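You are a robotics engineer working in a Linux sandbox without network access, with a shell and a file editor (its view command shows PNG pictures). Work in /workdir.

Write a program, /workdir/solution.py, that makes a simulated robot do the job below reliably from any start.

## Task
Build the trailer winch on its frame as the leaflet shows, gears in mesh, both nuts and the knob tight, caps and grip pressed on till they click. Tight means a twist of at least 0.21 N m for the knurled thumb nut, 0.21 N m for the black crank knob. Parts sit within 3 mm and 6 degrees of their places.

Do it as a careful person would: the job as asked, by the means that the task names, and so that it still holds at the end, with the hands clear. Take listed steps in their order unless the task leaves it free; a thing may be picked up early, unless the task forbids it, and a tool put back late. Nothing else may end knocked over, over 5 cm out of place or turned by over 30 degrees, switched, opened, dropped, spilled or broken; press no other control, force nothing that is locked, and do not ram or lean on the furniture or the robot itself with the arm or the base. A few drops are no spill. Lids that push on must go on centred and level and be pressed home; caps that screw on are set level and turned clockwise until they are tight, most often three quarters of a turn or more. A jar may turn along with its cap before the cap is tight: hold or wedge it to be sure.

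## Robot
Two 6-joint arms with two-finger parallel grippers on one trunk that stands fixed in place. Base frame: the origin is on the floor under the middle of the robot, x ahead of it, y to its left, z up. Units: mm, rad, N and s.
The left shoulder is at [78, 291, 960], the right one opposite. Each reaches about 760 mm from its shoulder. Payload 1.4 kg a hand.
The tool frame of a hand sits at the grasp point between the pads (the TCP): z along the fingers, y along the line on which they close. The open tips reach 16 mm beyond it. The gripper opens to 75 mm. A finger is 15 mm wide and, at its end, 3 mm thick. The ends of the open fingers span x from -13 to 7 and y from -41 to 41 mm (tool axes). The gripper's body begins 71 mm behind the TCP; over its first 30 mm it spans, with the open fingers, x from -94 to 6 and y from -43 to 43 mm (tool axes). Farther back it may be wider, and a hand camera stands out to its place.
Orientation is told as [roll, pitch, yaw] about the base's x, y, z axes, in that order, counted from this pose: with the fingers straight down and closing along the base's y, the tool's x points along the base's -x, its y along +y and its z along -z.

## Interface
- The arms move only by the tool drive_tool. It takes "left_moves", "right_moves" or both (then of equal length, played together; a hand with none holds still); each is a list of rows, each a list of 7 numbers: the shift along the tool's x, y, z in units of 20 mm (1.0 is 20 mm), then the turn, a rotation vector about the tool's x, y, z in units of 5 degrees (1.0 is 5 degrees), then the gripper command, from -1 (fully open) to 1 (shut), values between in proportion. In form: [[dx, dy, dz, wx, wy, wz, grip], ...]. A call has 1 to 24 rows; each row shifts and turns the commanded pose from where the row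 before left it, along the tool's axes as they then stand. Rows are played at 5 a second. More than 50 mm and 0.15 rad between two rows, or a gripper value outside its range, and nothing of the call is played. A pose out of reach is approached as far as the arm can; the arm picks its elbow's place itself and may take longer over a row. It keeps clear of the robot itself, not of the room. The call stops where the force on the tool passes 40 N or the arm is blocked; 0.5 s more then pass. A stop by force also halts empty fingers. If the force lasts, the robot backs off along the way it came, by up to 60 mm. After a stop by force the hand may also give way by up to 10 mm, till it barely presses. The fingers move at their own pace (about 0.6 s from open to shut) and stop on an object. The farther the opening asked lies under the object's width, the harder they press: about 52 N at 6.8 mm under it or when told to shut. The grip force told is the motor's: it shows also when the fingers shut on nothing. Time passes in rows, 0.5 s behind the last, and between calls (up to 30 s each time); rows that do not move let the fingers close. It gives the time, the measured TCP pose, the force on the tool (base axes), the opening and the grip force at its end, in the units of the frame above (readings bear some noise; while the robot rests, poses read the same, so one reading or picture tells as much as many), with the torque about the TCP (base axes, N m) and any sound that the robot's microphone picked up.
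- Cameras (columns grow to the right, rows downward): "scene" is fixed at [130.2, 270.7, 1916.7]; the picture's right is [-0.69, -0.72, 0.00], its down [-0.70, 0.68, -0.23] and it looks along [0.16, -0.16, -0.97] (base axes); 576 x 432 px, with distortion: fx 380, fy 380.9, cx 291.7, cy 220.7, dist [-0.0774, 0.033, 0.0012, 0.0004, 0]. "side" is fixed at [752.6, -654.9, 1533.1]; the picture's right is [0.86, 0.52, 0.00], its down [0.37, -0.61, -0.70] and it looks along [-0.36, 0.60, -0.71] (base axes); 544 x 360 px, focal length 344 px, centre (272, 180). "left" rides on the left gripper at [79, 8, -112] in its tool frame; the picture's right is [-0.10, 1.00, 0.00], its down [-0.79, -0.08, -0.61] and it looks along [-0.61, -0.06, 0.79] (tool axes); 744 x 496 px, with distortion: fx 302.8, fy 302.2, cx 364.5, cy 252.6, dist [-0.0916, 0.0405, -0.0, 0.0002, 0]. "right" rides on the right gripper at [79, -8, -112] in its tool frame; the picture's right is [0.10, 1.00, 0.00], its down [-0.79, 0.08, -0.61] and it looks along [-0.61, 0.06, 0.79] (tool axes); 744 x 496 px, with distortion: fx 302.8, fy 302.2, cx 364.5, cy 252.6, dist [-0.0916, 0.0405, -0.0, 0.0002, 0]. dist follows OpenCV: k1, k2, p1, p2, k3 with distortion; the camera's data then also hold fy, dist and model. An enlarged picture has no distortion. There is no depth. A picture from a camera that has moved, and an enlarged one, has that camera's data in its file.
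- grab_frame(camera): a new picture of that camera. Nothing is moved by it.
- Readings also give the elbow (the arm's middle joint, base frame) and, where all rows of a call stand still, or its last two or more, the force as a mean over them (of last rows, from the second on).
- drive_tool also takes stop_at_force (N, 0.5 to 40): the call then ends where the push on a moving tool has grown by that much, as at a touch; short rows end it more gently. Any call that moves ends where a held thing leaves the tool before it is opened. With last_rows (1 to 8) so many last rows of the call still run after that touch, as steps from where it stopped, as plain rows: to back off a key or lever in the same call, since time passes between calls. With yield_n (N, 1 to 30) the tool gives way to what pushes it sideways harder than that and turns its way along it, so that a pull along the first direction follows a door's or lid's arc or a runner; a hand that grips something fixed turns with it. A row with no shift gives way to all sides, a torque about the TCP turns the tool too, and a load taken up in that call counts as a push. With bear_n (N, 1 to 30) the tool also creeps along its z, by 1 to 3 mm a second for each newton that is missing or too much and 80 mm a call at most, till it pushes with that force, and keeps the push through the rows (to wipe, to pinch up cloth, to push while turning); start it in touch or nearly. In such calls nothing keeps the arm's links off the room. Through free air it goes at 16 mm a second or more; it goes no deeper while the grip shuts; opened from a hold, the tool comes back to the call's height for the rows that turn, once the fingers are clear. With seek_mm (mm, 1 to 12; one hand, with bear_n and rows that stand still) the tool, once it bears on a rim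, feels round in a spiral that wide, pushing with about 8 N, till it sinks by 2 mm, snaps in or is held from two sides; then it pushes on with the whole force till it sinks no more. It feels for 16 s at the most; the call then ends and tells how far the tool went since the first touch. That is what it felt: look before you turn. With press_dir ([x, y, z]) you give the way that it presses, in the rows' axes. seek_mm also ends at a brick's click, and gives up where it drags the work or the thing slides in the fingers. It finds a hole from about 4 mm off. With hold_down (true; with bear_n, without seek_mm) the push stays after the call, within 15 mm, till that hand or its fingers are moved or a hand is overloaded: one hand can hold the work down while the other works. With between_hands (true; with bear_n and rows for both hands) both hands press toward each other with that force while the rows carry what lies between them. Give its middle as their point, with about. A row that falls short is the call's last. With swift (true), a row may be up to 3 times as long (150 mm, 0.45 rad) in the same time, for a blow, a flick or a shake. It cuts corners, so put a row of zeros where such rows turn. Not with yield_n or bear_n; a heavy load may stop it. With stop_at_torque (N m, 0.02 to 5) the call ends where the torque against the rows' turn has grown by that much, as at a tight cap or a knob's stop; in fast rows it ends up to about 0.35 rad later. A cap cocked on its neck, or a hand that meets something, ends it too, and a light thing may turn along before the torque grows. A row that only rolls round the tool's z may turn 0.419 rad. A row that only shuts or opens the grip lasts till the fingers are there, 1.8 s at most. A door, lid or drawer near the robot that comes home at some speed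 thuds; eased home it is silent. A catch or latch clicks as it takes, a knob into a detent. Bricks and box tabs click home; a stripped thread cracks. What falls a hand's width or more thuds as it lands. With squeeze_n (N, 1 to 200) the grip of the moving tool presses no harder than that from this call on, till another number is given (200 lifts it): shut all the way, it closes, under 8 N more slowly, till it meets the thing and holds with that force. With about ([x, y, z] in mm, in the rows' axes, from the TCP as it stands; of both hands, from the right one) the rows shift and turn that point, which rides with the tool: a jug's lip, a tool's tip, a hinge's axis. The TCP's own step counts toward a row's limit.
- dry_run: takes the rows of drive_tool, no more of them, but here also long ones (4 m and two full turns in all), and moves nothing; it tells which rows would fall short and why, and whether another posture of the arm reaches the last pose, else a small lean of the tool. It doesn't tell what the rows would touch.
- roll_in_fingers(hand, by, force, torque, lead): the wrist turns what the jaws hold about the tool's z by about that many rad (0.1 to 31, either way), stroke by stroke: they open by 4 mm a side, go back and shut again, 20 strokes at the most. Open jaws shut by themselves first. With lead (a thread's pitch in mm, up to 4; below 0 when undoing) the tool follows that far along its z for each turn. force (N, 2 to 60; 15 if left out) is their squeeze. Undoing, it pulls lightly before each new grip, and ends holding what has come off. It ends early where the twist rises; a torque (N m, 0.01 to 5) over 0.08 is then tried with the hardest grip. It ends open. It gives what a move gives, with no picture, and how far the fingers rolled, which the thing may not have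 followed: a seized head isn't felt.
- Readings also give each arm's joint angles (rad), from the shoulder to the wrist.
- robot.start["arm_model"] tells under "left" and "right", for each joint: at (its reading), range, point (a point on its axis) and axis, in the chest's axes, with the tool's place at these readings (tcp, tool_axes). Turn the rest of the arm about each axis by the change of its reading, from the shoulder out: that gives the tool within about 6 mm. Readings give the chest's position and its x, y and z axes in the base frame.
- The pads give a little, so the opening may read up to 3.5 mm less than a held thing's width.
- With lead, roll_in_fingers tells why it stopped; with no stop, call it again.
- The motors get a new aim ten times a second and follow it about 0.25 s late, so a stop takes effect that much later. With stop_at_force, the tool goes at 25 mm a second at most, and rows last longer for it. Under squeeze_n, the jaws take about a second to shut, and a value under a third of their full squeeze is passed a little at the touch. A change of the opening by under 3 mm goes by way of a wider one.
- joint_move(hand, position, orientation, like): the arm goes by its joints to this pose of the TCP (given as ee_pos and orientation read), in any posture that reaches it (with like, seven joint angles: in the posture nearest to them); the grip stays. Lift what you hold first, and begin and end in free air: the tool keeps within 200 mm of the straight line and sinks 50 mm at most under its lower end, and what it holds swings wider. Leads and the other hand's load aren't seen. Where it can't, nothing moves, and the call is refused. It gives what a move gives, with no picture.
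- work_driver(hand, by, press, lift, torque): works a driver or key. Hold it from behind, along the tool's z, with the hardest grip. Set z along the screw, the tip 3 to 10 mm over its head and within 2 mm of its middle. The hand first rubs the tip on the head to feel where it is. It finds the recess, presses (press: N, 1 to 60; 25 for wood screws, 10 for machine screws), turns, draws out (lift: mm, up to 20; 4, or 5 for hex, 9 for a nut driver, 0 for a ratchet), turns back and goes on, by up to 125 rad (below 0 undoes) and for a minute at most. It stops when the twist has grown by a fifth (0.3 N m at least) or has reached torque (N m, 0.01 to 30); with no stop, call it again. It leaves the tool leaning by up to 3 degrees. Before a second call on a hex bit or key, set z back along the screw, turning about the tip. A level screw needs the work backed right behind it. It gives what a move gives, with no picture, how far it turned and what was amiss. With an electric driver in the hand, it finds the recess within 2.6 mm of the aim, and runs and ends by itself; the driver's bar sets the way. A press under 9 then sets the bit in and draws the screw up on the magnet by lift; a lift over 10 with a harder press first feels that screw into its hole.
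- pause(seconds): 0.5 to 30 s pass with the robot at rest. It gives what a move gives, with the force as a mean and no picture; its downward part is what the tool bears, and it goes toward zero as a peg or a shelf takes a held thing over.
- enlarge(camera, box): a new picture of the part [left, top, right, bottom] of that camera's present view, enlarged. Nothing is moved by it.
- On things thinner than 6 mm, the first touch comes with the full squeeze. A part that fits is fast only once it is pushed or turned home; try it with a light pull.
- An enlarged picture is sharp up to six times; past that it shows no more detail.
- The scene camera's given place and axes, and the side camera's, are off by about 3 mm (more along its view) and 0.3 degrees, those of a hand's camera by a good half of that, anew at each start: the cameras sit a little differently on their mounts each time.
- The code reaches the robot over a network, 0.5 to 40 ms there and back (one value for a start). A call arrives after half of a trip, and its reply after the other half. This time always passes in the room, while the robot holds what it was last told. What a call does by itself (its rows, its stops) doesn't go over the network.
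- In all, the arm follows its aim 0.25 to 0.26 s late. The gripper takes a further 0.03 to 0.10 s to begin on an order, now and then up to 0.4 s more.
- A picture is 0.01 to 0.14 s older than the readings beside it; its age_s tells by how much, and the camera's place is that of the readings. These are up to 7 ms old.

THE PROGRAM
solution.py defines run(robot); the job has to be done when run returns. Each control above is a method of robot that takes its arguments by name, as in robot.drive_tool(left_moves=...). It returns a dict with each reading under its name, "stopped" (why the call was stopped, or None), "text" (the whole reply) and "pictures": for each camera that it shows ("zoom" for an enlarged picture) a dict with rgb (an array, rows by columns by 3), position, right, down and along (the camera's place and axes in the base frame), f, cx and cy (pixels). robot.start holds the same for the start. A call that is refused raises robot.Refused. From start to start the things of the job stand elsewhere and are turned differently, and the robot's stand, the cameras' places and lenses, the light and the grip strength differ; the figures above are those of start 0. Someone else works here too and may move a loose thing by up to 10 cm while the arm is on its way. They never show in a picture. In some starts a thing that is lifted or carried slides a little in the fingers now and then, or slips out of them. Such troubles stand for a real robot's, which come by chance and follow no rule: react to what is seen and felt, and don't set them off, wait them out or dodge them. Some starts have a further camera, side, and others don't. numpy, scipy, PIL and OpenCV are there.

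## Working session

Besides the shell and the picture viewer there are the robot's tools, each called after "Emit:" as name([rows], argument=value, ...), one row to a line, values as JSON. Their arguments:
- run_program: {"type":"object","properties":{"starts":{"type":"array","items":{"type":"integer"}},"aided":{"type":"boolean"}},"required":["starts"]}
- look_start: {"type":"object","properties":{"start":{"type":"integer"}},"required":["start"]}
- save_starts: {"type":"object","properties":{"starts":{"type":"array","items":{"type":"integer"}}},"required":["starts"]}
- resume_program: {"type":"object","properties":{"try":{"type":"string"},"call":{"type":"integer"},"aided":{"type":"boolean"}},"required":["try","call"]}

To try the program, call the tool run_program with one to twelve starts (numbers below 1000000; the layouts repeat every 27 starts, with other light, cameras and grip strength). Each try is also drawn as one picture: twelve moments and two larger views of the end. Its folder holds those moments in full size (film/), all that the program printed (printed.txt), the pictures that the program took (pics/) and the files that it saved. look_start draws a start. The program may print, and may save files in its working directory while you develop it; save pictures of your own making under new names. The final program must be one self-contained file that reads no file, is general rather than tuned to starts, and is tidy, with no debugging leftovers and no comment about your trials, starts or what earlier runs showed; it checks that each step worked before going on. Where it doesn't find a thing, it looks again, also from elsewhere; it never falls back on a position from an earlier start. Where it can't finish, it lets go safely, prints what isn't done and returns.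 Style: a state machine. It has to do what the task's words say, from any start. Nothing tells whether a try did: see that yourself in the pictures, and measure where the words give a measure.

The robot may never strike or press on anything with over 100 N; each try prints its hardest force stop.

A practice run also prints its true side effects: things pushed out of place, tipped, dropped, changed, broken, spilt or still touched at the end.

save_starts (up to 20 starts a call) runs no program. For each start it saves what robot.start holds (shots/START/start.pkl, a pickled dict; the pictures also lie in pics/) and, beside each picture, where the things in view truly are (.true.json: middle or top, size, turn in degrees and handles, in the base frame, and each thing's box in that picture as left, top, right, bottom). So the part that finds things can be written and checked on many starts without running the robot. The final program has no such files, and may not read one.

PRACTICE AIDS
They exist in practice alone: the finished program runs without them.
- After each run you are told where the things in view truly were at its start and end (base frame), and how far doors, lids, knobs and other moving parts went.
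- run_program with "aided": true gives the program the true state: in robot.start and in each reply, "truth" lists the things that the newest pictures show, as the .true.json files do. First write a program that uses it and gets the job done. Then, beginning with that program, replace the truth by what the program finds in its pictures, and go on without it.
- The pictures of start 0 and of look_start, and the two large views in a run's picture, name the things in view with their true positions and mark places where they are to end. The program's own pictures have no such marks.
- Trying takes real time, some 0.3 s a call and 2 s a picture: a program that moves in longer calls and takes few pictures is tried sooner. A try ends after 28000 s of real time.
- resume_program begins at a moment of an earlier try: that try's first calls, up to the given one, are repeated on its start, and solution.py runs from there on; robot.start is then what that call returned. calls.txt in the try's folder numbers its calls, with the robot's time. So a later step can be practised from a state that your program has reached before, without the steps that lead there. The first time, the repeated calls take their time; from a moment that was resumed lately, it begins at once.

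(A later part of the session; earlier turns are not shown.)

```bash
cd /workdir; cat > solution.py <<'E'
import numpy as np
def run(robot):
    r = robot.drive_tool(left_moves=[[-0.4,-0.1,0.3,0,-1,0,-1]]*8)
    print(r['text'])
    r = robot.grab_frame(camera="left")
    print(r['text'])
    for y in (80,150,220):
        for x in (220,320,420):
            robot.enlarge(camera="left", box=[x,y,x+124,y+83])
E
```

```text
(no output)
```

Emit:
run_program(starts=[0], aided=true)

```text
start 0: the program ran to its end; ended at 2 s after 11 calls; force stops 0; side effects: none; picture: runs/004_start0/film.png
truly, at the start (base frame, mm): nylon thrust washer middle [337.0, 473.0, 760.0], turned -88.0 degrees; nylon thrust washer middle [338.0, 417.0, 760.0], turned -88.0 degrees; geared strap drum middle [599.0, 124.0, 765.0], turned -6.0 degrees; drum cheek middle [596.0, 285.0, 746.0], turned -173.0 degrees; pinion shaft middle [559.0, -45.0, 809.0], turned -128.0 degrees; ratchet ring middle [322.0, 553.0, 745.0], turned -22.0 degrees; red pawl middle [623.0, -127.0, 745.0], turned 139.0 degrees; spacer tube middle [362.0, 1.0, 775.0], turned -31.0 degrees; spacer tube middle [401.0, -257.0, 775.0], turned 161.0 degrees; upper side plate middle [442.0, 514.0, 756.0], turned -78.0 degrees; bronze bush middle [365.0, 255.0, 746.0], turned 122.0 degrees; winch crank middle [493.0, -198.0, 765.0], turned -69.0 degrees; knurled thumb nut middle [433.0, -45.0, 747.0], turned -30.0 degrees; knurled thumb nut middle [636.0, 4.0, 747.0], turned 112.0 degrees; black crank knob middle [553.0, -373.0, 748.0], turned 40.0 degrees; yellow pawl cap middle [442.0, -303.0, 746.0], turned -103.0 degrees
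truly, at the end (base frame, mm): nylon thrust washer middle [337.0, 473.0, 760.0], turned -88.0 degrees; nylon thrust washer middle [338.0, 417.0, 760.0], turned -88.0 degrees; geared strap drum middle [599.0, 124.0, 765.0], turned -6.0 degrees; drum cheek middle [596.0, 285.0, 746.0], turned -173.0 degrees; pinion shaft middle [559.0, -45.0, 809.0], turned -128.0 degrees; ratchet ring middle [322.0, 553.0, 745.0], turned -22.0 degrees; red pawl middle [623.0, -127.0, 745.0], turned 139.0 degrees; spacer tube middle [362.0, 1.0, 775.0], turned -31.0 degrees; spacer tube middle [401.0, -257.0, 775.0], turned 161.0 degrees; upper side plate middle [442.0, 514.0, 756.0], turned -78.0 degrees; bronze bush middle [365.0, 255.0, 746.0], turned 122.0 degrees; winch crank middle [493.0, -198.0, 765.0], turned -69.0 degrees; knurled thumb nut middle [433.0, -45.0, 747.0], turned -30.0 degrees; knurled thumb nut middle [636.0, 4.0, 747.0], turned 112.0 degrees; black crank knob middle [553.0, -373.0, 748.0], turned 40.0 degrees; yellow pawl cap middle [442.0, -303.0, 746.0], turned -103.0 degrees
time_s: 2.1
left_ee_pos: [373.5, 129.0, 976.6]
left_orientation: [-0.028, -0.677, 0.018]
left_contact_force: [1.1, -1.7, 0.6]
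left_torque: [-0.04, 0.09, 0.0]
left_grip_width: 74.9
left_grip_force: 0.0
left_joint angles: [0.602, -0.063, 0.0, 1.986, 0.623, 1.92, 0.503]
left_elbow: [63.8, 298.5, 1220.3]
right_ee_pos: [272.7, -445.9, 1001.2]
right_orientation: [-0.019, 0.012, -0.004]
right_contact_force: [-0.9, -0.5, -1.0]
right_torque: [-0.01, -0.01, 0.0]
right_grip_width: 75.0
right_grip_force: 0.1
right_joint angles: [-0.504, 0.093, 0.0, 1.648, 1.405, 1.593, -0.501]
right_elbow: [99.6, -321.1, 1223.8]
left joints allow a turn about the tool's z of: [2.618, -1.571]
chest position: [-0.1, -0.1, 960.1]
chest axes: [[1.0, 0.0, 0.0], [0.0, 1.0, 0.0], [0.0, 0.0, 1.0]]
taken
```

```bash
cd /workdir; ls runs/004_start0/pics
```

```text
000_left.json
000_left.png
000_right.json
000_right.png
000_scene.json
000_scene.png
000_side.json
000_side.png
002_left.json
002_left.png
003_zoom.json
003_zoom.png
004_zoom.json
004_zoom.png
005_zoom.json
005_zoom.png
006_zoom.json
006_zoom.png
007_zoom.json
007_zoom.png
008_zoom.json
008_zoom.png
009_zoom.json
009_zoom.png
010_zoom.json
010_zoom.png
011_zoom.json
011_zoom.png
```

View /workdir/runs/004_start0/pics/001_left.png

```text
The path /workdir/runs/004_start0/pics/001_left.png does not exist. Please provide a valid path.
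```

View /workdir/runs/004_start0/pics/002_left.png

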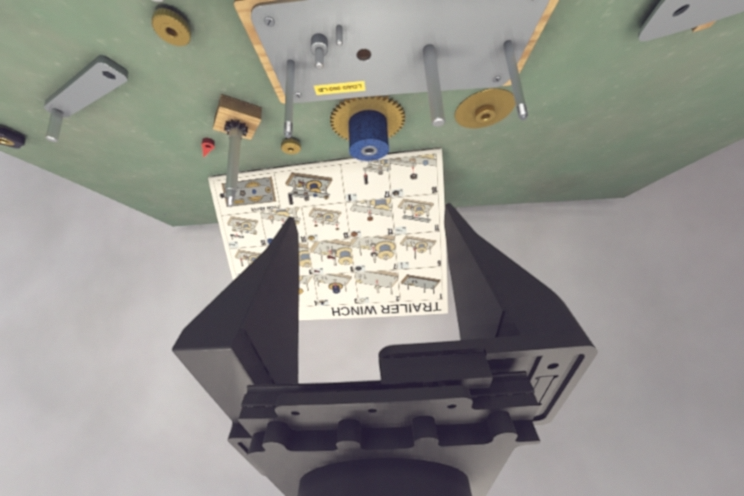

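```bash
cd /workdir; cat > solution.py <<'E'
import numpy as np
def run(robot):
    r = robot.drive_tool(left_moves=[[-0.6,-0.2,0.55,0,-1,0,-1]]*14)
    print(r['text'])
    r = robot.grab_frame(camera="left")
    for y in (0,70,140):
        for x in (170,270,370,470):
            robot.enlarge(camera="left", box=[x,y,x+124,y+83])
E
```

```text
(no output)
```

Emit:
run_program(starts=[0], aided=true)

```text
start 0: the program ran to its end; ended at 4 s after 14 calls; force stops 0; side effects: none; picture: runs/005_start0/film.png
truly, at the start (base frame, mm): nylon thrust washer middle [337.0, 473.0, 760.0], turned -88.0 degrees; nylon thrust washer middle [338.0, 417.0, 760.0], turned -88.0 degrees; geared strap drum middle [599.0, 124.0, 765.0], turned -6.0 degrees; drum cheek middle [596.0, 285.0, 746.0], turned -173.0 degrees; pinion shaft middle [559.0, -45.0, 809.0], turned -128.0 degrees; ratchet ring middle [322.0, 553.0, 745.0], turned -22.0 degrees; red pawl middle [623.0, -127.0, 745.0], turned 139.0 degrees; spacer tube middle [362.0, 1.0, 775.0], turned -31.0 degrees; spacer tube middle [401.0, -257.0, 775.0], turned 161.0 degrees; upper side plate middle [442.0, 514.0, 756.0], turned -78.0 degrees; bronze bush middle [365.0, 255.0, 746.0], turned 122.0 degrees; winch crank middle [493.0, -198.0, 765.0], turned -69.0 degrees; knurled thumb nut middle [433.0, -45.0, 747.0], turned -30.0 degrees; knurled thumb nut middle [636.0, 4.0, 747.0], turned 112.0 degrees; black crank knob middle [553.0, -373.0, 748.0], turned 40.0 degrees; yellow pawl cap middle [442.0, -303.0, 746.0], turned -103.0 degrees
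truly, at the end (base frame, mm): nylon thrust washer middle [337.0, 473.0, 760.0], turned -88.0 degrees; nylon thrust washer middle [338.0, 417.0, 760.0], turned -88.0 degrees; geared strap drum middle [599.0, 124.0, 765.0], turned -6.0 degrees; drum cheek middle [596.0, 285.0, 746.0], turned -173.0 degrees; pinion shaft middle [559.0, -45.0, 809.0], turned -128.0 degrees; ratchet ring middle [322.0, 553.0, 745.0], turned -22.0 degrees; red pawl middle [623.0, -127.0, 745.0], turned 139.0 degrees; spacer tube middle [362.0, 1.0, 775.0], turned -31.0 degrees; spacer tube middle [401.0, -257.0, 775.0], turned 161.0 degrees; upper side plate middle [442.0, 514.0, 756.0], turned -78.0 degrees; bronze bush middle [365.0, 255.0, 746.0], turned 122.0 degrees; winch crank middle [493.0, -198.0, 765.0], turned -69.0 degrees; knurled thumb nut middle [433.0, -45.0, 747.0], turned -30.0 degrees; knurled thumb nut middle [636.0, 4.0, 747.0], turned 112.0 degrees; black crank knob middle [553.0, -373.0, 748.0], turned 40.0 degrees; yellow pawl cap middle [442.0, -303.0, 746.0], turned -103.0 degrees
time_s: 3.5
left_ee_pos: [509.6, 88.0, 973.6]
left_orientation: [-0.075, -1.222, 0.065]
left_contact_force: [-1.9, 0.8, 1.0]
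left_torque: [0.01, 0.1, -0.05]
left_grip_width: 74.9
left_grip_force: 0.0
left_joint angles: [0.595, 0.23, 0.0, 2.056, -0.305, 2.112, 0.248]
left_elbow: [127.8, 255.5, 1214.3]
right_ee_pos: [272.7, -445.9, 1001.2]
right_orientation: [-0.019, 0.012, -0.004]
right_contact_force: [-0.9, -0.5, -1.0]
right_torque: [-0.01, -0.01, 0.0]
right_grip_width: 75.0
right_grip_force: 0.1
right_joint angles: [-0.504, 0.093, 0.0, 1.648, 1.405, 1.593, -0.501]
right_elbow: [99.6, -321.1, 1223.8]
left joints allow a turn about the tool's z of: [2.269, -1.745]
chest position: [-0.1, -0.1, 960.1]
chest axes: [[1.0, 0.0, 0.0], [0.0, 1.0, 0.0], [0.0, 0.0, 1.0]]
```

View /workdir/runs/005_start0/pics/002_left.png

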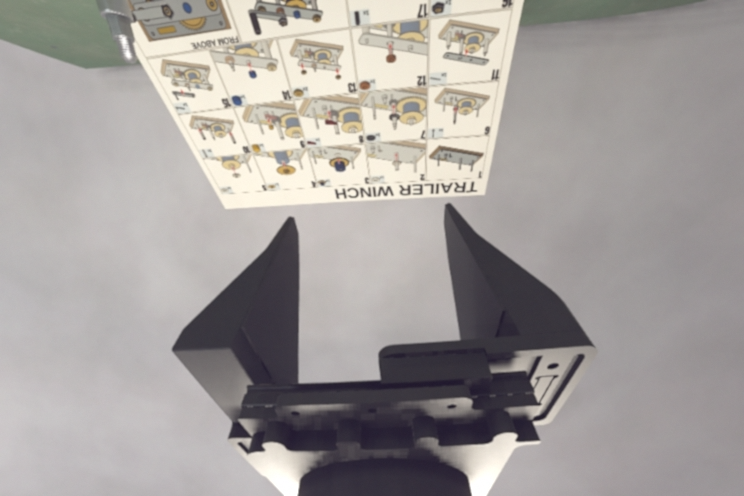

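```bash
mkdir -p /workdir/dev /workdir/view; cd /workdir; cat > dev/cam.py <<'E'
import json, numpy as np, cv2
def load(path):
    d=json.load(open(path.replace('.png','.json')))
    d['rgb']=cv2.imread(path)[:,:,::-1].copy()
    return d
def camR(c): return np.array([c['right'],c['down'],c['along']],float)
def proj(c,P):
    P=np.asarray(P,float); q=(P-np.array(c['position']))@camR(c).T
    x=q[...,0]/q[...,2]; y=q[...,1]/q[...,2]
    if 'dist' in c:
        k1,k2,p1,p2,k3=c['dist']; r2=x*x+y*y; g=1+k1*r2+k2*r2*r2+k3*r2**3
        x,y=x*g+2*p1*x*y+p2*(r2+2*x*x), y*g+p1*(r2+2*y*y)+2*p2*x*y
    return np.stack([c['f']*x+c['cx'],c.get('fy',c['f'])*y+c['cy']],-1)
def ray(c,uv):
    uv=np.asarray(uv,float); x=(uv[...,0]-c['cx'])/c['f']; y=(uv[...,1]-c['cy'])/c.get('fy',c['f'])
    if 'dist' in c:
        k1,k2,p1,p2,k3=c['dist']; x0,y0=x,y
        for _ in range(20):
            r2=x*x+y*y; g=1+k1*r2+k2*r2*r2+k3*r2**3
            x,y=(x0-2*p1*x*y-p2*(r2+2*x*x))/g,(y0-p1*(r2+2*y*y)-2*p2*x*y)/g
    d=np.stack([x,y,np.ones_like(x)],-1)@camR(c)
    return d/np.linalg.norm(d,axis=-1,keepdims=True)
def onz(c,uv,z):
    d=ray(c,uv); o=np.array(c['position']); return o+d*((z-o[2])/d[...,2])[...,None]
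def tri(obs):
    A=np.zeros((3,3));b=np.zeros(3)
    for c,uv in obs:
        d=ray(c,uv);M=np.eye(3)-np.outer(d,d);A+=M;b+=M@np.array(c['position'])
    return np.linalg.solve(A,b)
E
cat > dev/leaf.py <<'E'
from cam import *
import glob
def stitch(run,yaw,pitch,f,W,H):
    a=np.array([np.cos(pitch)*np.cos(yaw),np.cos(pitch)*np.sin(yaw),-np.sin(pitch)]); r=np.array([np.sin(yaw),-np.cos(yaw),0]); d=np.cross(a,r)
    u,v=np.meshgrid(np.arange(W),np.arange(H))
    D=a+((u-W/2)/f)[...,None]*r+((v-H/2)/f)[...,None]*d
    out=np.zeros((H,W,3),np.uint8)
    for p in [run+'/pics/002_left.png']+sorted(glob.glob(run+'/pics/*zoom.png')):
        c=load(p); uv=proj(c,D*100+np.array(c['position'])).astype(np.float32)
        m=(uv[...,0]>1)&(uv[...,0]<742)&(uv[...,1]>1)&(uv[...,1]<494)
        im=cv2.remap(c['rgb'],uv[...,0],uv[...,1],cv2.INTER_CUBIC); out[m]=im[m]
    return out
o=stitch('runs/005_start0',-0.1,0.33,1500,2400,1400); cv2.imwrite('view/leaf.png',o[:,:,::-1])
o=stitch('runs/004_start0',-0.1,0.42,2400,2000,1300); cv2.imwrite('view/leaf2.png',o[:,:,::-1])
E
python3 dev/leaf.py
```

```text
(no output)
```

View /workdir/view/leaf.png

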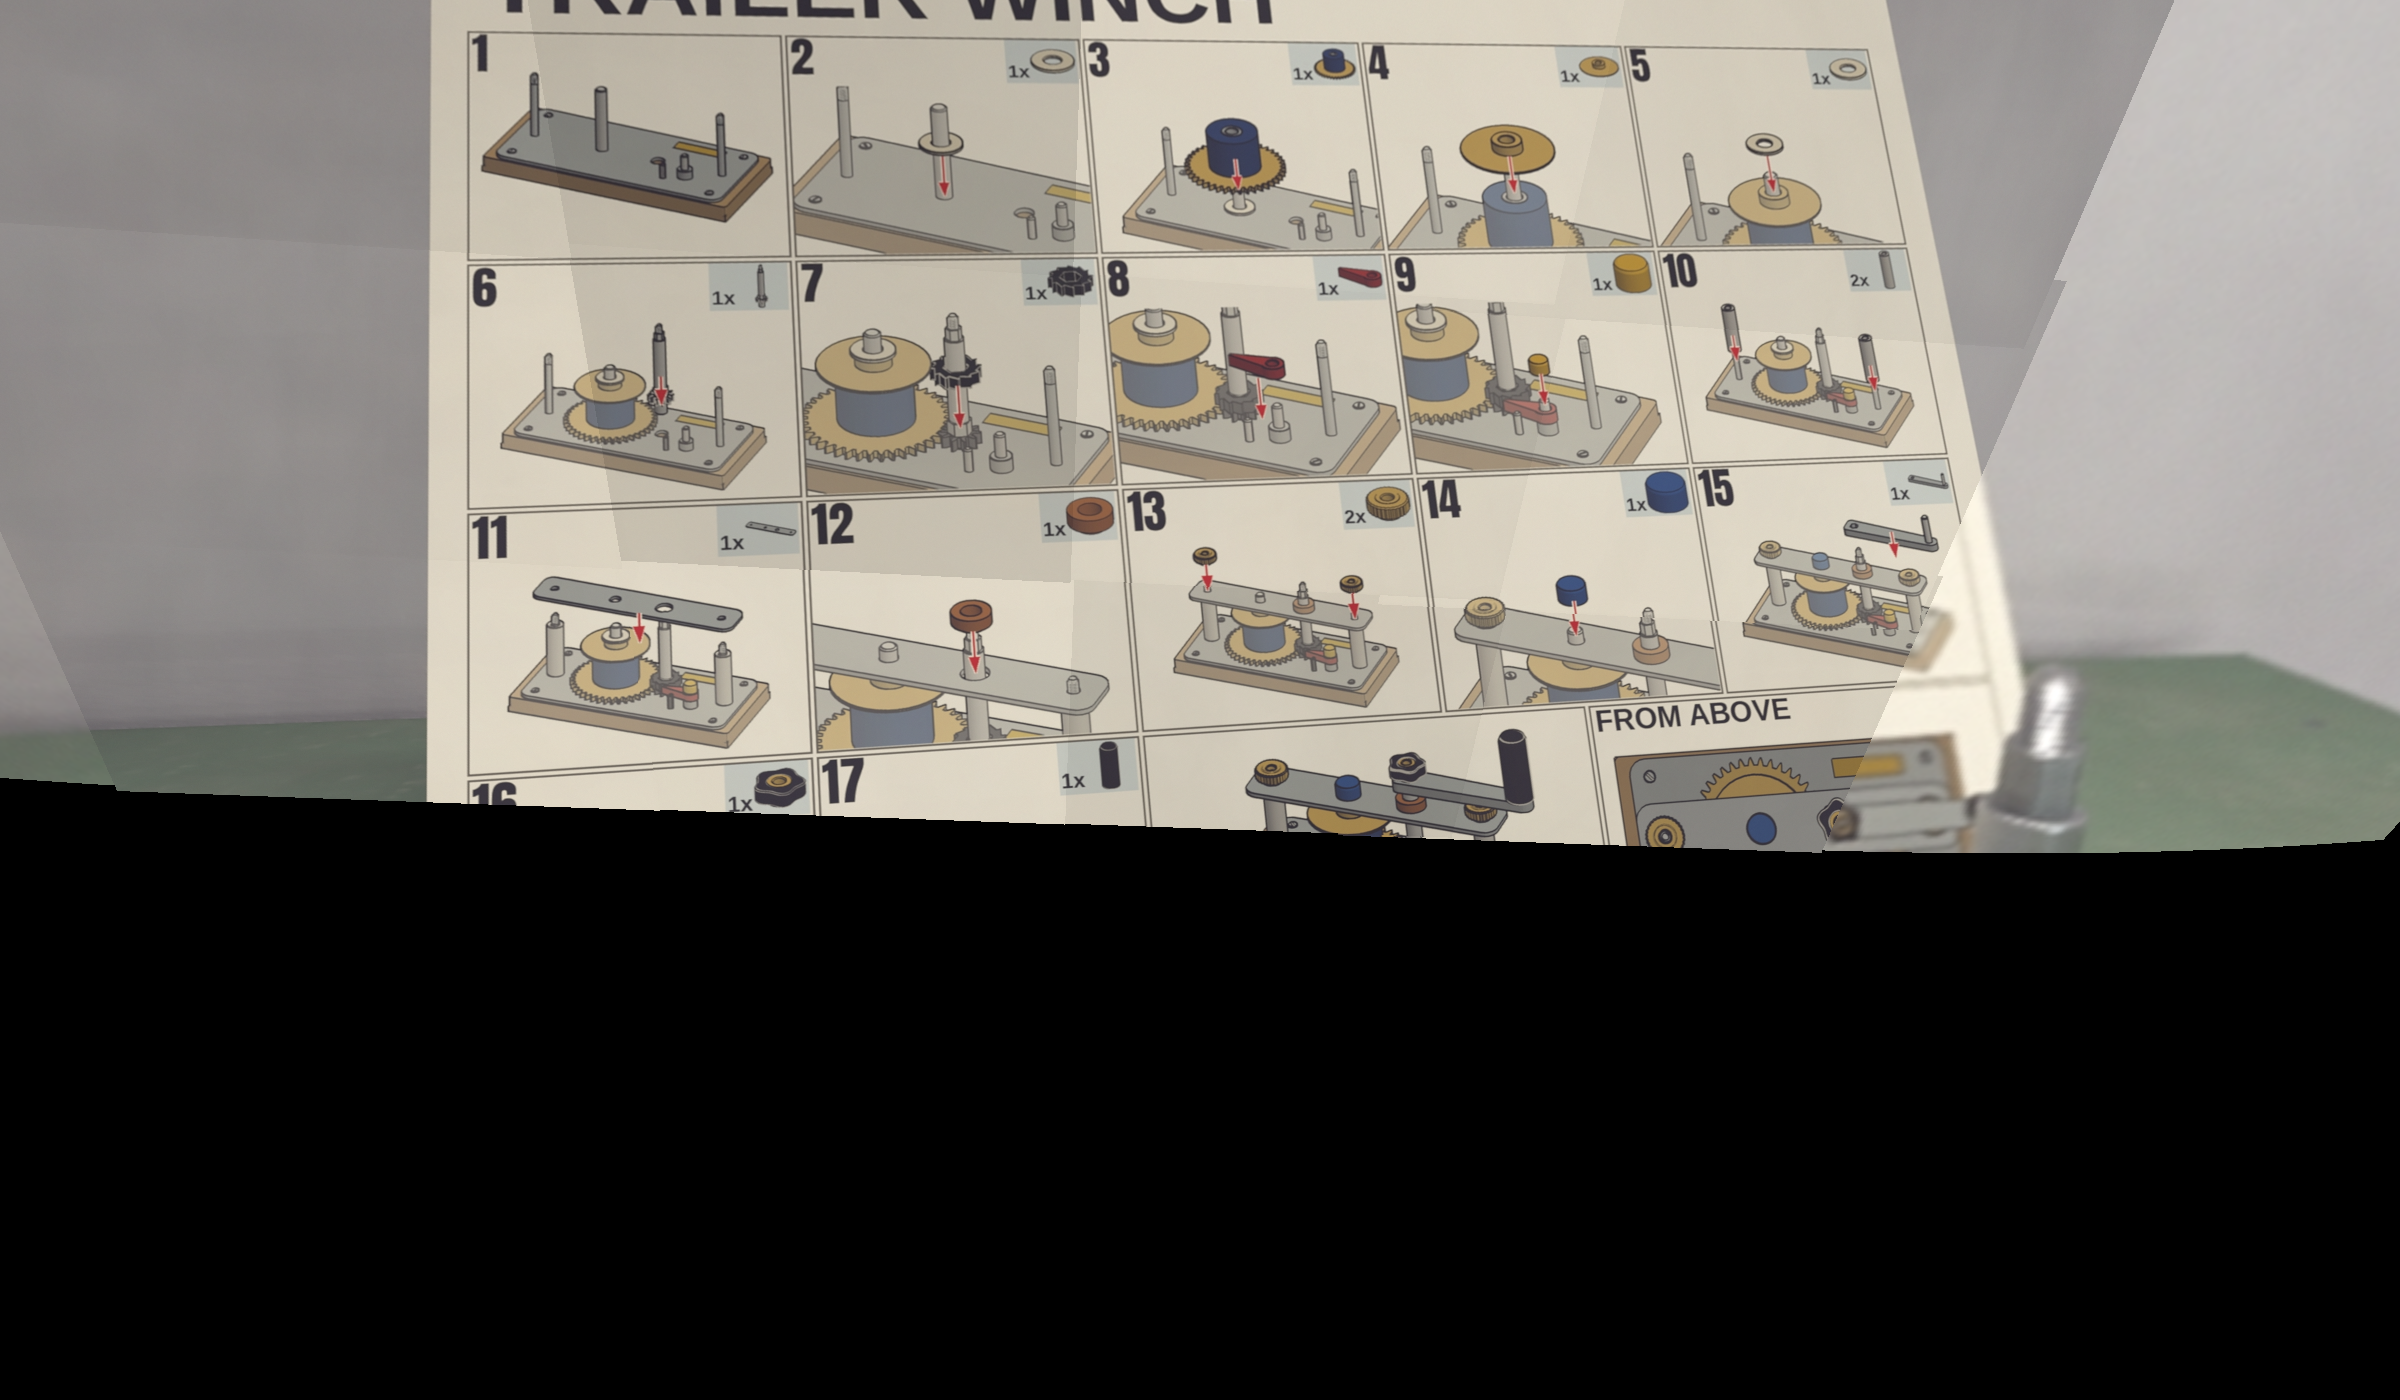

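View /workdir/view/leaf2.png

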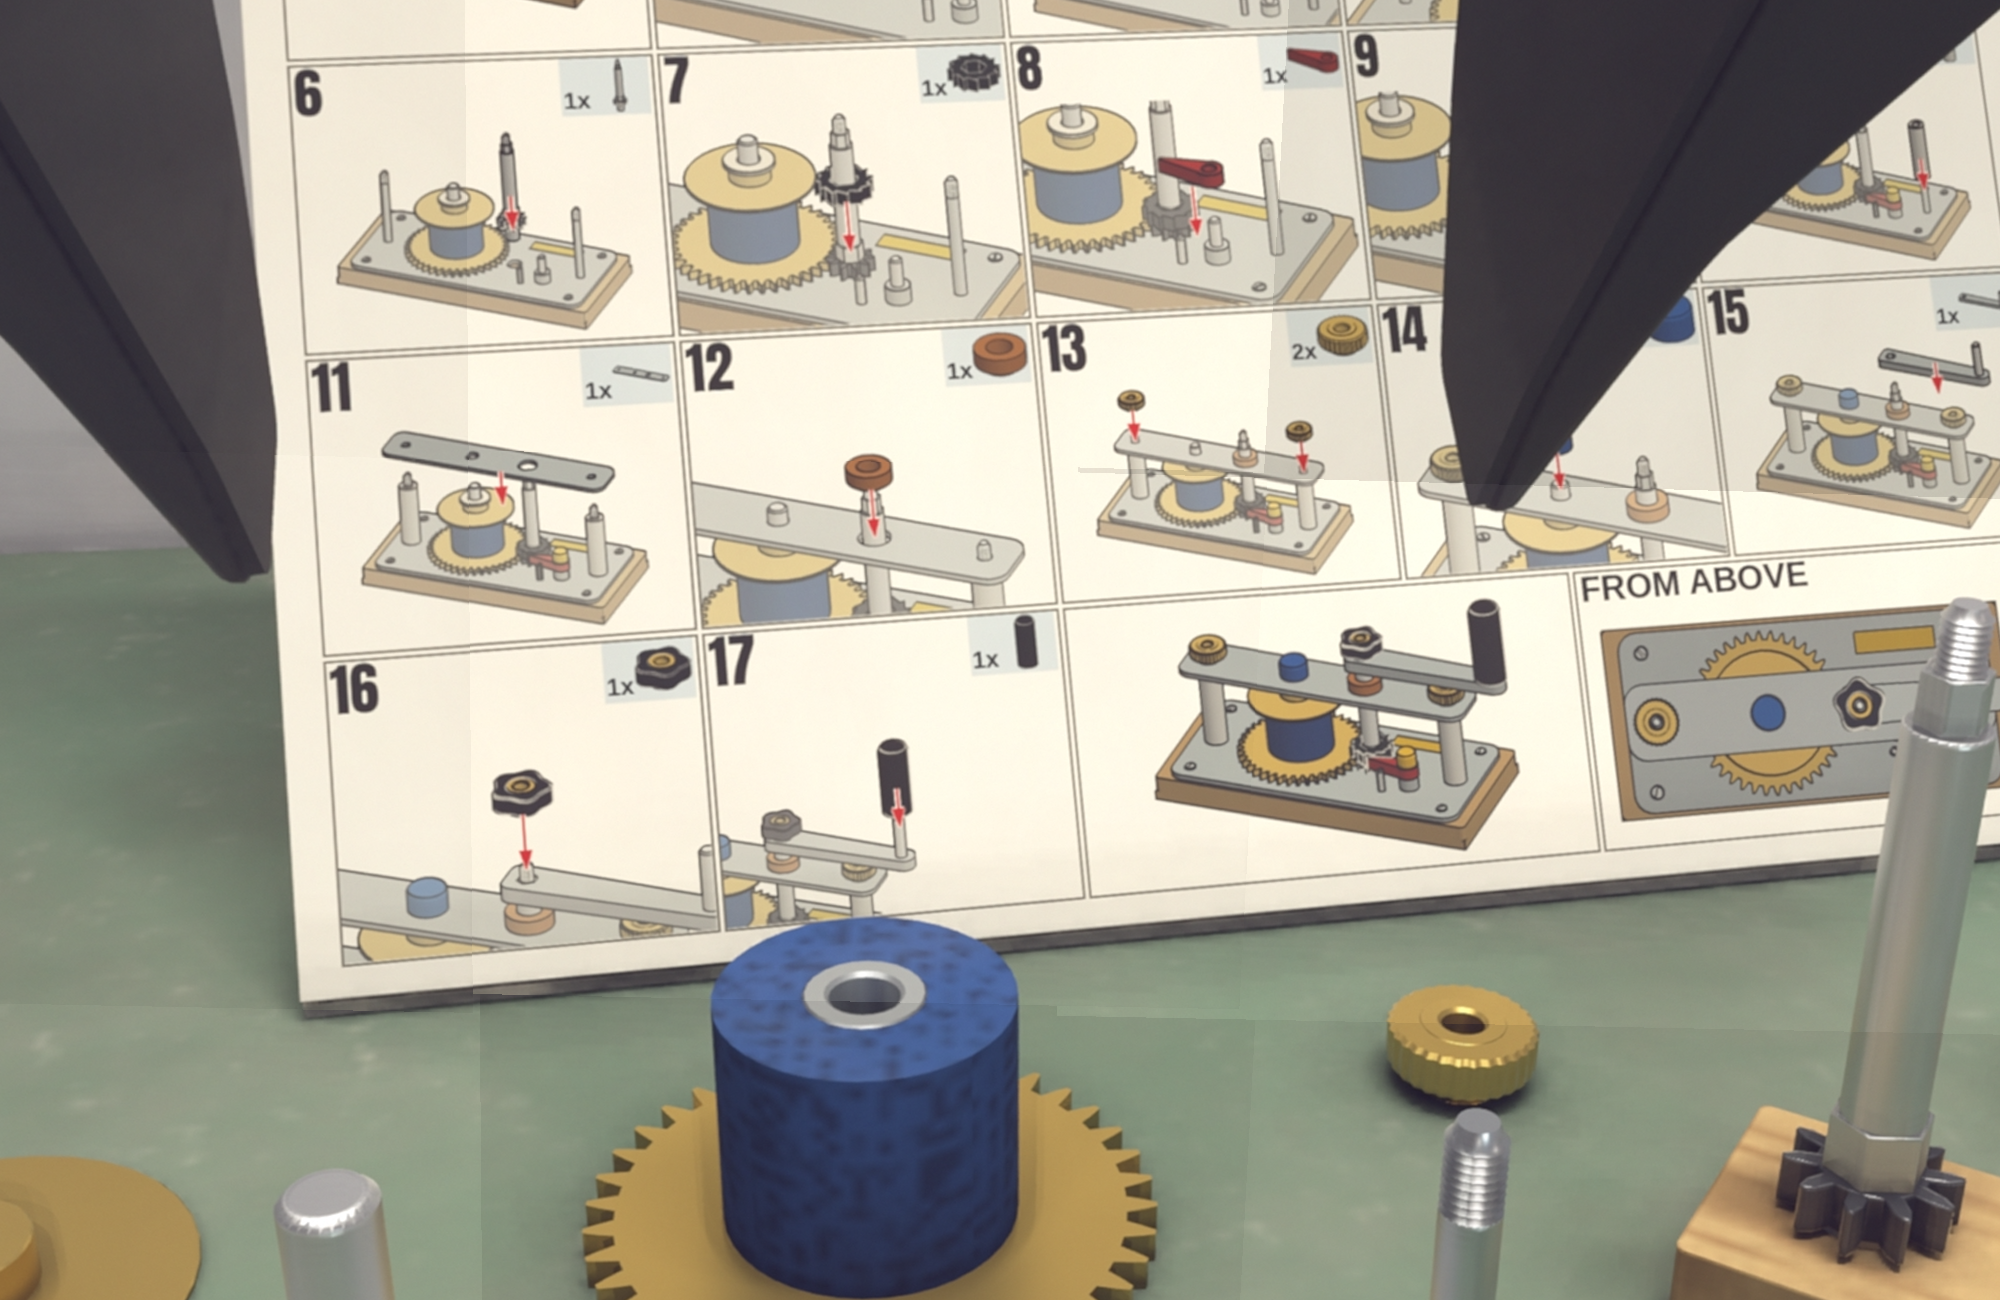

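```bash
cd /workdir
python3 - <<'E'
import cv2,numpy as np,json
ims=[cv2.imread(f'shots/{s}/pics/000_scene.png') for s in range(12)]
print(set(cv2.imread(f'shots/{s}/pics/000_scene.png').shape for s in range(40)))
cv2.imwrite('view/a.png',np.vstack([np.hstack(ims[i*3:i*3+3]) for i in range(3)]))
for s in range(30):
    T=json.load(open(f'shots/{s}/pics/000_scene.true.json'))['things']
    print(s,' '.join(f"{t['name'].split()[-1][:4]}({t['centre'][0]:.0f},{t['centre'][1]:.0f})" for t in T), T[2]['foot_top_z'][0])
for s in range(0,12):
    c=json.load(open(f'shots/{s}/pics/000_scene.json')); print(c['position'],c['along'],c['f'], json.load(open(f'shots/{s}/pics/000_left.json'))['f'])
E
```

```text
{(432, 576, 3)}
0 wash(337,473) wash(338,417) drum(599,124) chee(596,285) shaf(559,-45) ring(322,553) pawl(623,-127) tube(362,1) tube(401,-257) plat(442,514) bush(365,255) cran(493,-198) nut(433,-45) nut(636,4) knob(553,-373) cap(442,-303) 740.0
1 wash(352,271) wash(347,215) drum(343,65) chee(681,391) shaf(511,-220) ring(375,466) pawl(585,-145) tube(328,-44) tube(558,-380) plat(453,294) bush(358,385) cran(381,-380) nut(446,-255) nut(616,-388) knob(626,-233) cap(385,-451) 740.0
2 wash(319,336) wash(297,285) drum(299,80) chee(602,244) shaf(488,-184) ring(269,429) pawl(576,-211) tube(429,-391) tube(615,-331) plat(417,343) bush(361,545) cran(376,-228) nut(529,-78) nut(441,-340) knob(546,-370) cap(573,-481) 740.0
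3 wash(324,256) wash(335,201) drum(602,155) chee(620,336) shaf(523,-190) ring(326,85) pawl(418,-336) tube(373,-7) tube(366,-311) plat(422,372) bush(349,470) cran(404,-188) nut(602,-154) nut(572,-279) knob(512,-323) cap(461,-187) 740.0
4 wash(344,438) wash(348,382) drum(593,175) chee(538,420) shaf(606,-44) ring(350,312) pawl(713,-199) tube(357,33) tube(594,-146) plat(441,490) bush(331,518) cran(336,179) nut(355,-92) nut(460,-255) knob(435,-71) cap(642,-312) 740.0
5 wash(346,351) wash(322,300) drum(583,273) chee(553,554) shaf(523,-36) ring(497,673) pawl(516,-172) tube(604,162) tube(722,-247) plat(438,469) bush(526,425) cran(411,-102) nut(361,199) nut(401,-219) knob(604,-258) cap(643,-136) 740.0
6 wash(266,353) wash(266,297) drum(263,149) chee(689,400) shaf(485,-171) ring(532,151) pawl(310,-315) tube(271,15) tube(361,-425) plat(395,398) bush(293,445) cran(317,-130) nut(572,-391) nut(546,69) knob(415,-258) cap(553,-225) 740.0
7 wash(340,508) wash(343,452) drum(591,279) chee(590,435) shaf(624,53) ring(456,711) pawl(688,-136) tube(280,54) tube(480,-94) plat(440,523) bush(561,572) cran(339,190) nut(388,35) nut(362,-67) knob(304,-57) cap(331,-220) 740.0
8 wash(337,396) wash(318,343) drum(563,404) chee(680,554) shaf(430,-81) ring(329,655) pawl(558,17) tube(470,-176) tube(370,48) plat(424,470) bush(326,499) cran(627,33) nut(608,209) nut(335,153) knob(395,-280) cap(588,-286) 740.0
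9 wash(344,407) wash(361,354) drum(579,381) chee(586,603) shaf(525,-62) ring(334,530) pawl(345,-174) tube(375,90) tube(381,15) plat(459,448) bush(611,504) cran(611,16) nut(352,160) nut(714,-58) knob(675,-136) cap(520,-288) 740.0
10 wash(353,233) wash(358,177) drum(580,263) chee(585,388) shaf(596,-184) ring(329,82) pawl(340,-21) tube(598,-34) tube(321,-357) plat(440,341) bush(317,480) cran(424,-272) nut(316,-156) nut(591,-115) knob(401,-404) cap(497,-175) 740.0
11 wash(324,428) wash(332,373) drum(573,366) chee(372,660) shaf(486,-57) ring(464,655) pawl(520,-135) tube(462,-163) tube(397,-33) plat(438,448) bush(349,503) cran(313,45) nut(328,154) nut(320,302) knob(398,-257) cap(287,-182) 740.0
12 wash(371,404) wash(379,348) drum(390,695) chee(656,499) shaf(562,9) ring(660,626) pawl(595,-100) tube(609,-277) tube(499,-183) plat(471,488) bush(376,265) cran(624,211) nut(432,-14) nut(675,73) knob(543,-307) cap(466,-143) 740.0
13 wash(373,355) wash(362,300) drum(574,225) chee(690,396) shaf(545,-133) ring(353,584) pawl(383,-393) tube(639,-183) tube(472,-273) plat(454,408) bush(354,448) cran(302,-399) nut(568,-334) nut(372,163) knob(477,-215) cap(568,-406) 740.0
14 wash(388,433) wash(379,378) drum(619,370) chee(605,619) shaf(602,-65) ring(727,489) pawl(413,-64) tube(678,-250) tube(456,-190) plat(478,409) bush(366,236) cran(644,126) nut(557,-189) nut(563,-132) knob(538,-388) cap(482,-130) 740.0
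15 wash(368,279) wash(382,225) drum(606,314) chee(668,501) shaf(655,-85) ring(491,600) pawl(543,-225) tube(484,-138) tube(472,-374) plat(482,392) bush(405,434) cran(664,-320) nut(419,57) nut(472,-244) knob(363,12) cap(609,-181) 740.0
16 wash(333,277) wash(339,222) drum(575,305) chee(566,541) shaf(500,-155) ring(323,518) pawl(585,-104) tube(353,-51) tube(699,-181) plat(427,372) bush(321,429) cran(409,-280) nut(591,19) nut(601,-50) knob(596,-214) cap(403,-175) 740.0
17 wash(284,277) wash(299,223) drum(647,316) chee(357,498) shaf(551,-132) ring(519,480) pawl(455,-483) tube(284,-126) tube(269,-387) plat(380,310) bush(594,141) cran(612,-416) nut(339,-403) nut(373,-175) knob(386,-281) cap(432,-379) 740.0
18 wash(404,343) wash(387,289) drum(600,296) chee(511,635) shaf(470,-75) ring(419,192) pawl(537,-192) tube(631,-144) tube(390,-104) plat(485,415) bush(374,600) cran(785,-110) nut(386,-331) nut(641,-40) knob(765,-232) cap(591,-177) 740.0
19 wash(334,388) wash(322,333) drum(584,197) chee(616,376) shaf(489,-30) ring(292,83) pawl(572,-60) tube(497,-274) tube(595,-212) plat(463,496) bush(731,493) cran(374,-82) nut(594,-274) nut(715,-103) knob(352,130) cap(569,98) 740.0
20 wash(347,301) wash(345,246) drum(563,277) chee(543,437) shaf(602,-114) ring(328,459) pawl(592,-328) tube(555,-215) tube(639,-176) plat(435,365) bush(434,520) cran(385,-178) nut(322,-292) nut(591,12) knob(348,33) cap(317,-350) 740.0
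21 wash(356,344) wash(347,289) drum(334,134) chee(484,516) shaf(493,-139) ring(525,240) pawl(549,-285) tube(372,-52) tube(557,-363) plat(437,363) bush(615,433) cran(622,-232) nut(399,-122) nut(609,-19) knob(545,-218) cap(443,-393) 740.0
22 wash(302,389) wash(291,334) drum(540,306) chee(420,621) shaf(434,-99) ring(301,246) pawl(422,-386) tube(418,-166) tube(285,-91) plat(410,414) bush(268,483) cran(274,54) nut(287,-213) nut(402,-262) knob(597,-201) cap(317,-47) 740.0
23 wash(406,337) wash(409,281) drum(403,151) chee(480,576) shaf(522,-145) ring(626,90) pawl(705,-236) tube(710,-305) tube(691,142) plat(525,367) bush(690,400) cran(661,-107) nut(358,15) nut(364,-98) knob(418,61) cap(412,-107) 740.0
24 wash(384,416) wash(395,361) drum(619,350) chee(666,556) shaf(652,9) ring(472,658) pawl(496,-351) tube(515,-228) tube(386,126) plat(484,482) bush(351,574) cran(467,-128) nut(407,39) nut(475,-286) knob(363,-267) cap(602,-249) 740.0
25 wash(356,368) wash(348,313) drum(347,189) chee(728,442) shaf(503,-84) ring(616,239) pawl(377,30) tube(405,-186) tube(681,43) plat(461,460) bush(318,493) cran(591,-217) nut(397,-92) nut(376,-304) knob(305,-159) cap(329,93) 740.0
26 wash(365,480) wash(372,425) drum(614,441) chee(534,701) shaf(690,92) ring(383,724) pawl(686,-113) tube(401,-283) tube(586,-197) plat(481,520) bush(374,601) cran(495,-116) nut(430,-5) nut(377,248) knob(414,185) cap(659,-12) 740.0
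27 wash(337,473) wash(338,417) drum(599,124) chee(596,284) shaf(559,-45) ring(322,553) pawl(623,-127) tube(362,0) tube(400,-257) plat(442,514) bush(365,255) cran(493,-199) nut(433,-45) nut(636,4) knob(553,-373) cap(442,-303) 740.0
28 wash(352,271) wash(347,215) drum(343,65) chee(681,391) shaf(511,-220) ring(375,466) pawl(585,-145) tube(328,-44) tube(558,-380) plat(453,294) bush(358,385) cran(381,-380) nut(446,-255) nut(616,-388) knob(626,-233) cap(385,-451) 740.0
29 wash(319,336) wash(297,285) drum(299,80) chee(602,244) shaf(488,-184) ring(269,429) pawl(576,-211) tube(429,-391) tube(615,-331) plat(417,343) bush(361,545) cran(376,-228) nut(529,-78) nut(441,-340) knob(546,-370) cap(573,-481) 740.0
[130.2, 270.7, 1916.7] [0.1633, -0.1578, -0.9739] 380.0 302.8
[514.6, -2.2, 1907.7] [-0.0677, -0.0144, -0.9976] 470.8 302.8
[396.2, -58.6, 1994.1] [0.0156, 0.0288, -0.9995] 453.1 302.8
[256.0, 102.9, 1856.1] [0.0859, -0.0988, -0.9914] 399.7 302.8
[-28.9, 213.5, 2219.7] [0.2668, -0.1085, -0.9576] 542.5 302.8
[-61.9, -142.9, 2239.9] [0.3598, 0.1666, -0.9181] 542.5 302.8
[673.3, 153.1, 2241.5] [-0.1406, -0.0929, -0.9857] 508.1 302.8
[583.9, 368.7, 1912.7] [-0.164, -0.1137, -0.9799] 453.5 302.8
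[174.4, 266.2, 1949.6] [0.19, -0.1519, -0.97] 406.9 302.8
[36.5, 93.3, 2275.1] [0.2676, -0.0207, -0.9633] 542.5 302.8
[176.0, 78.1, 1901.2] [0.1906, -0.0707, -0.9791] 459.5 302.8
[515.3, 230.3, 1926.9] [-0.0962, -0.0098, -0.9953] 448.7 302.8
```

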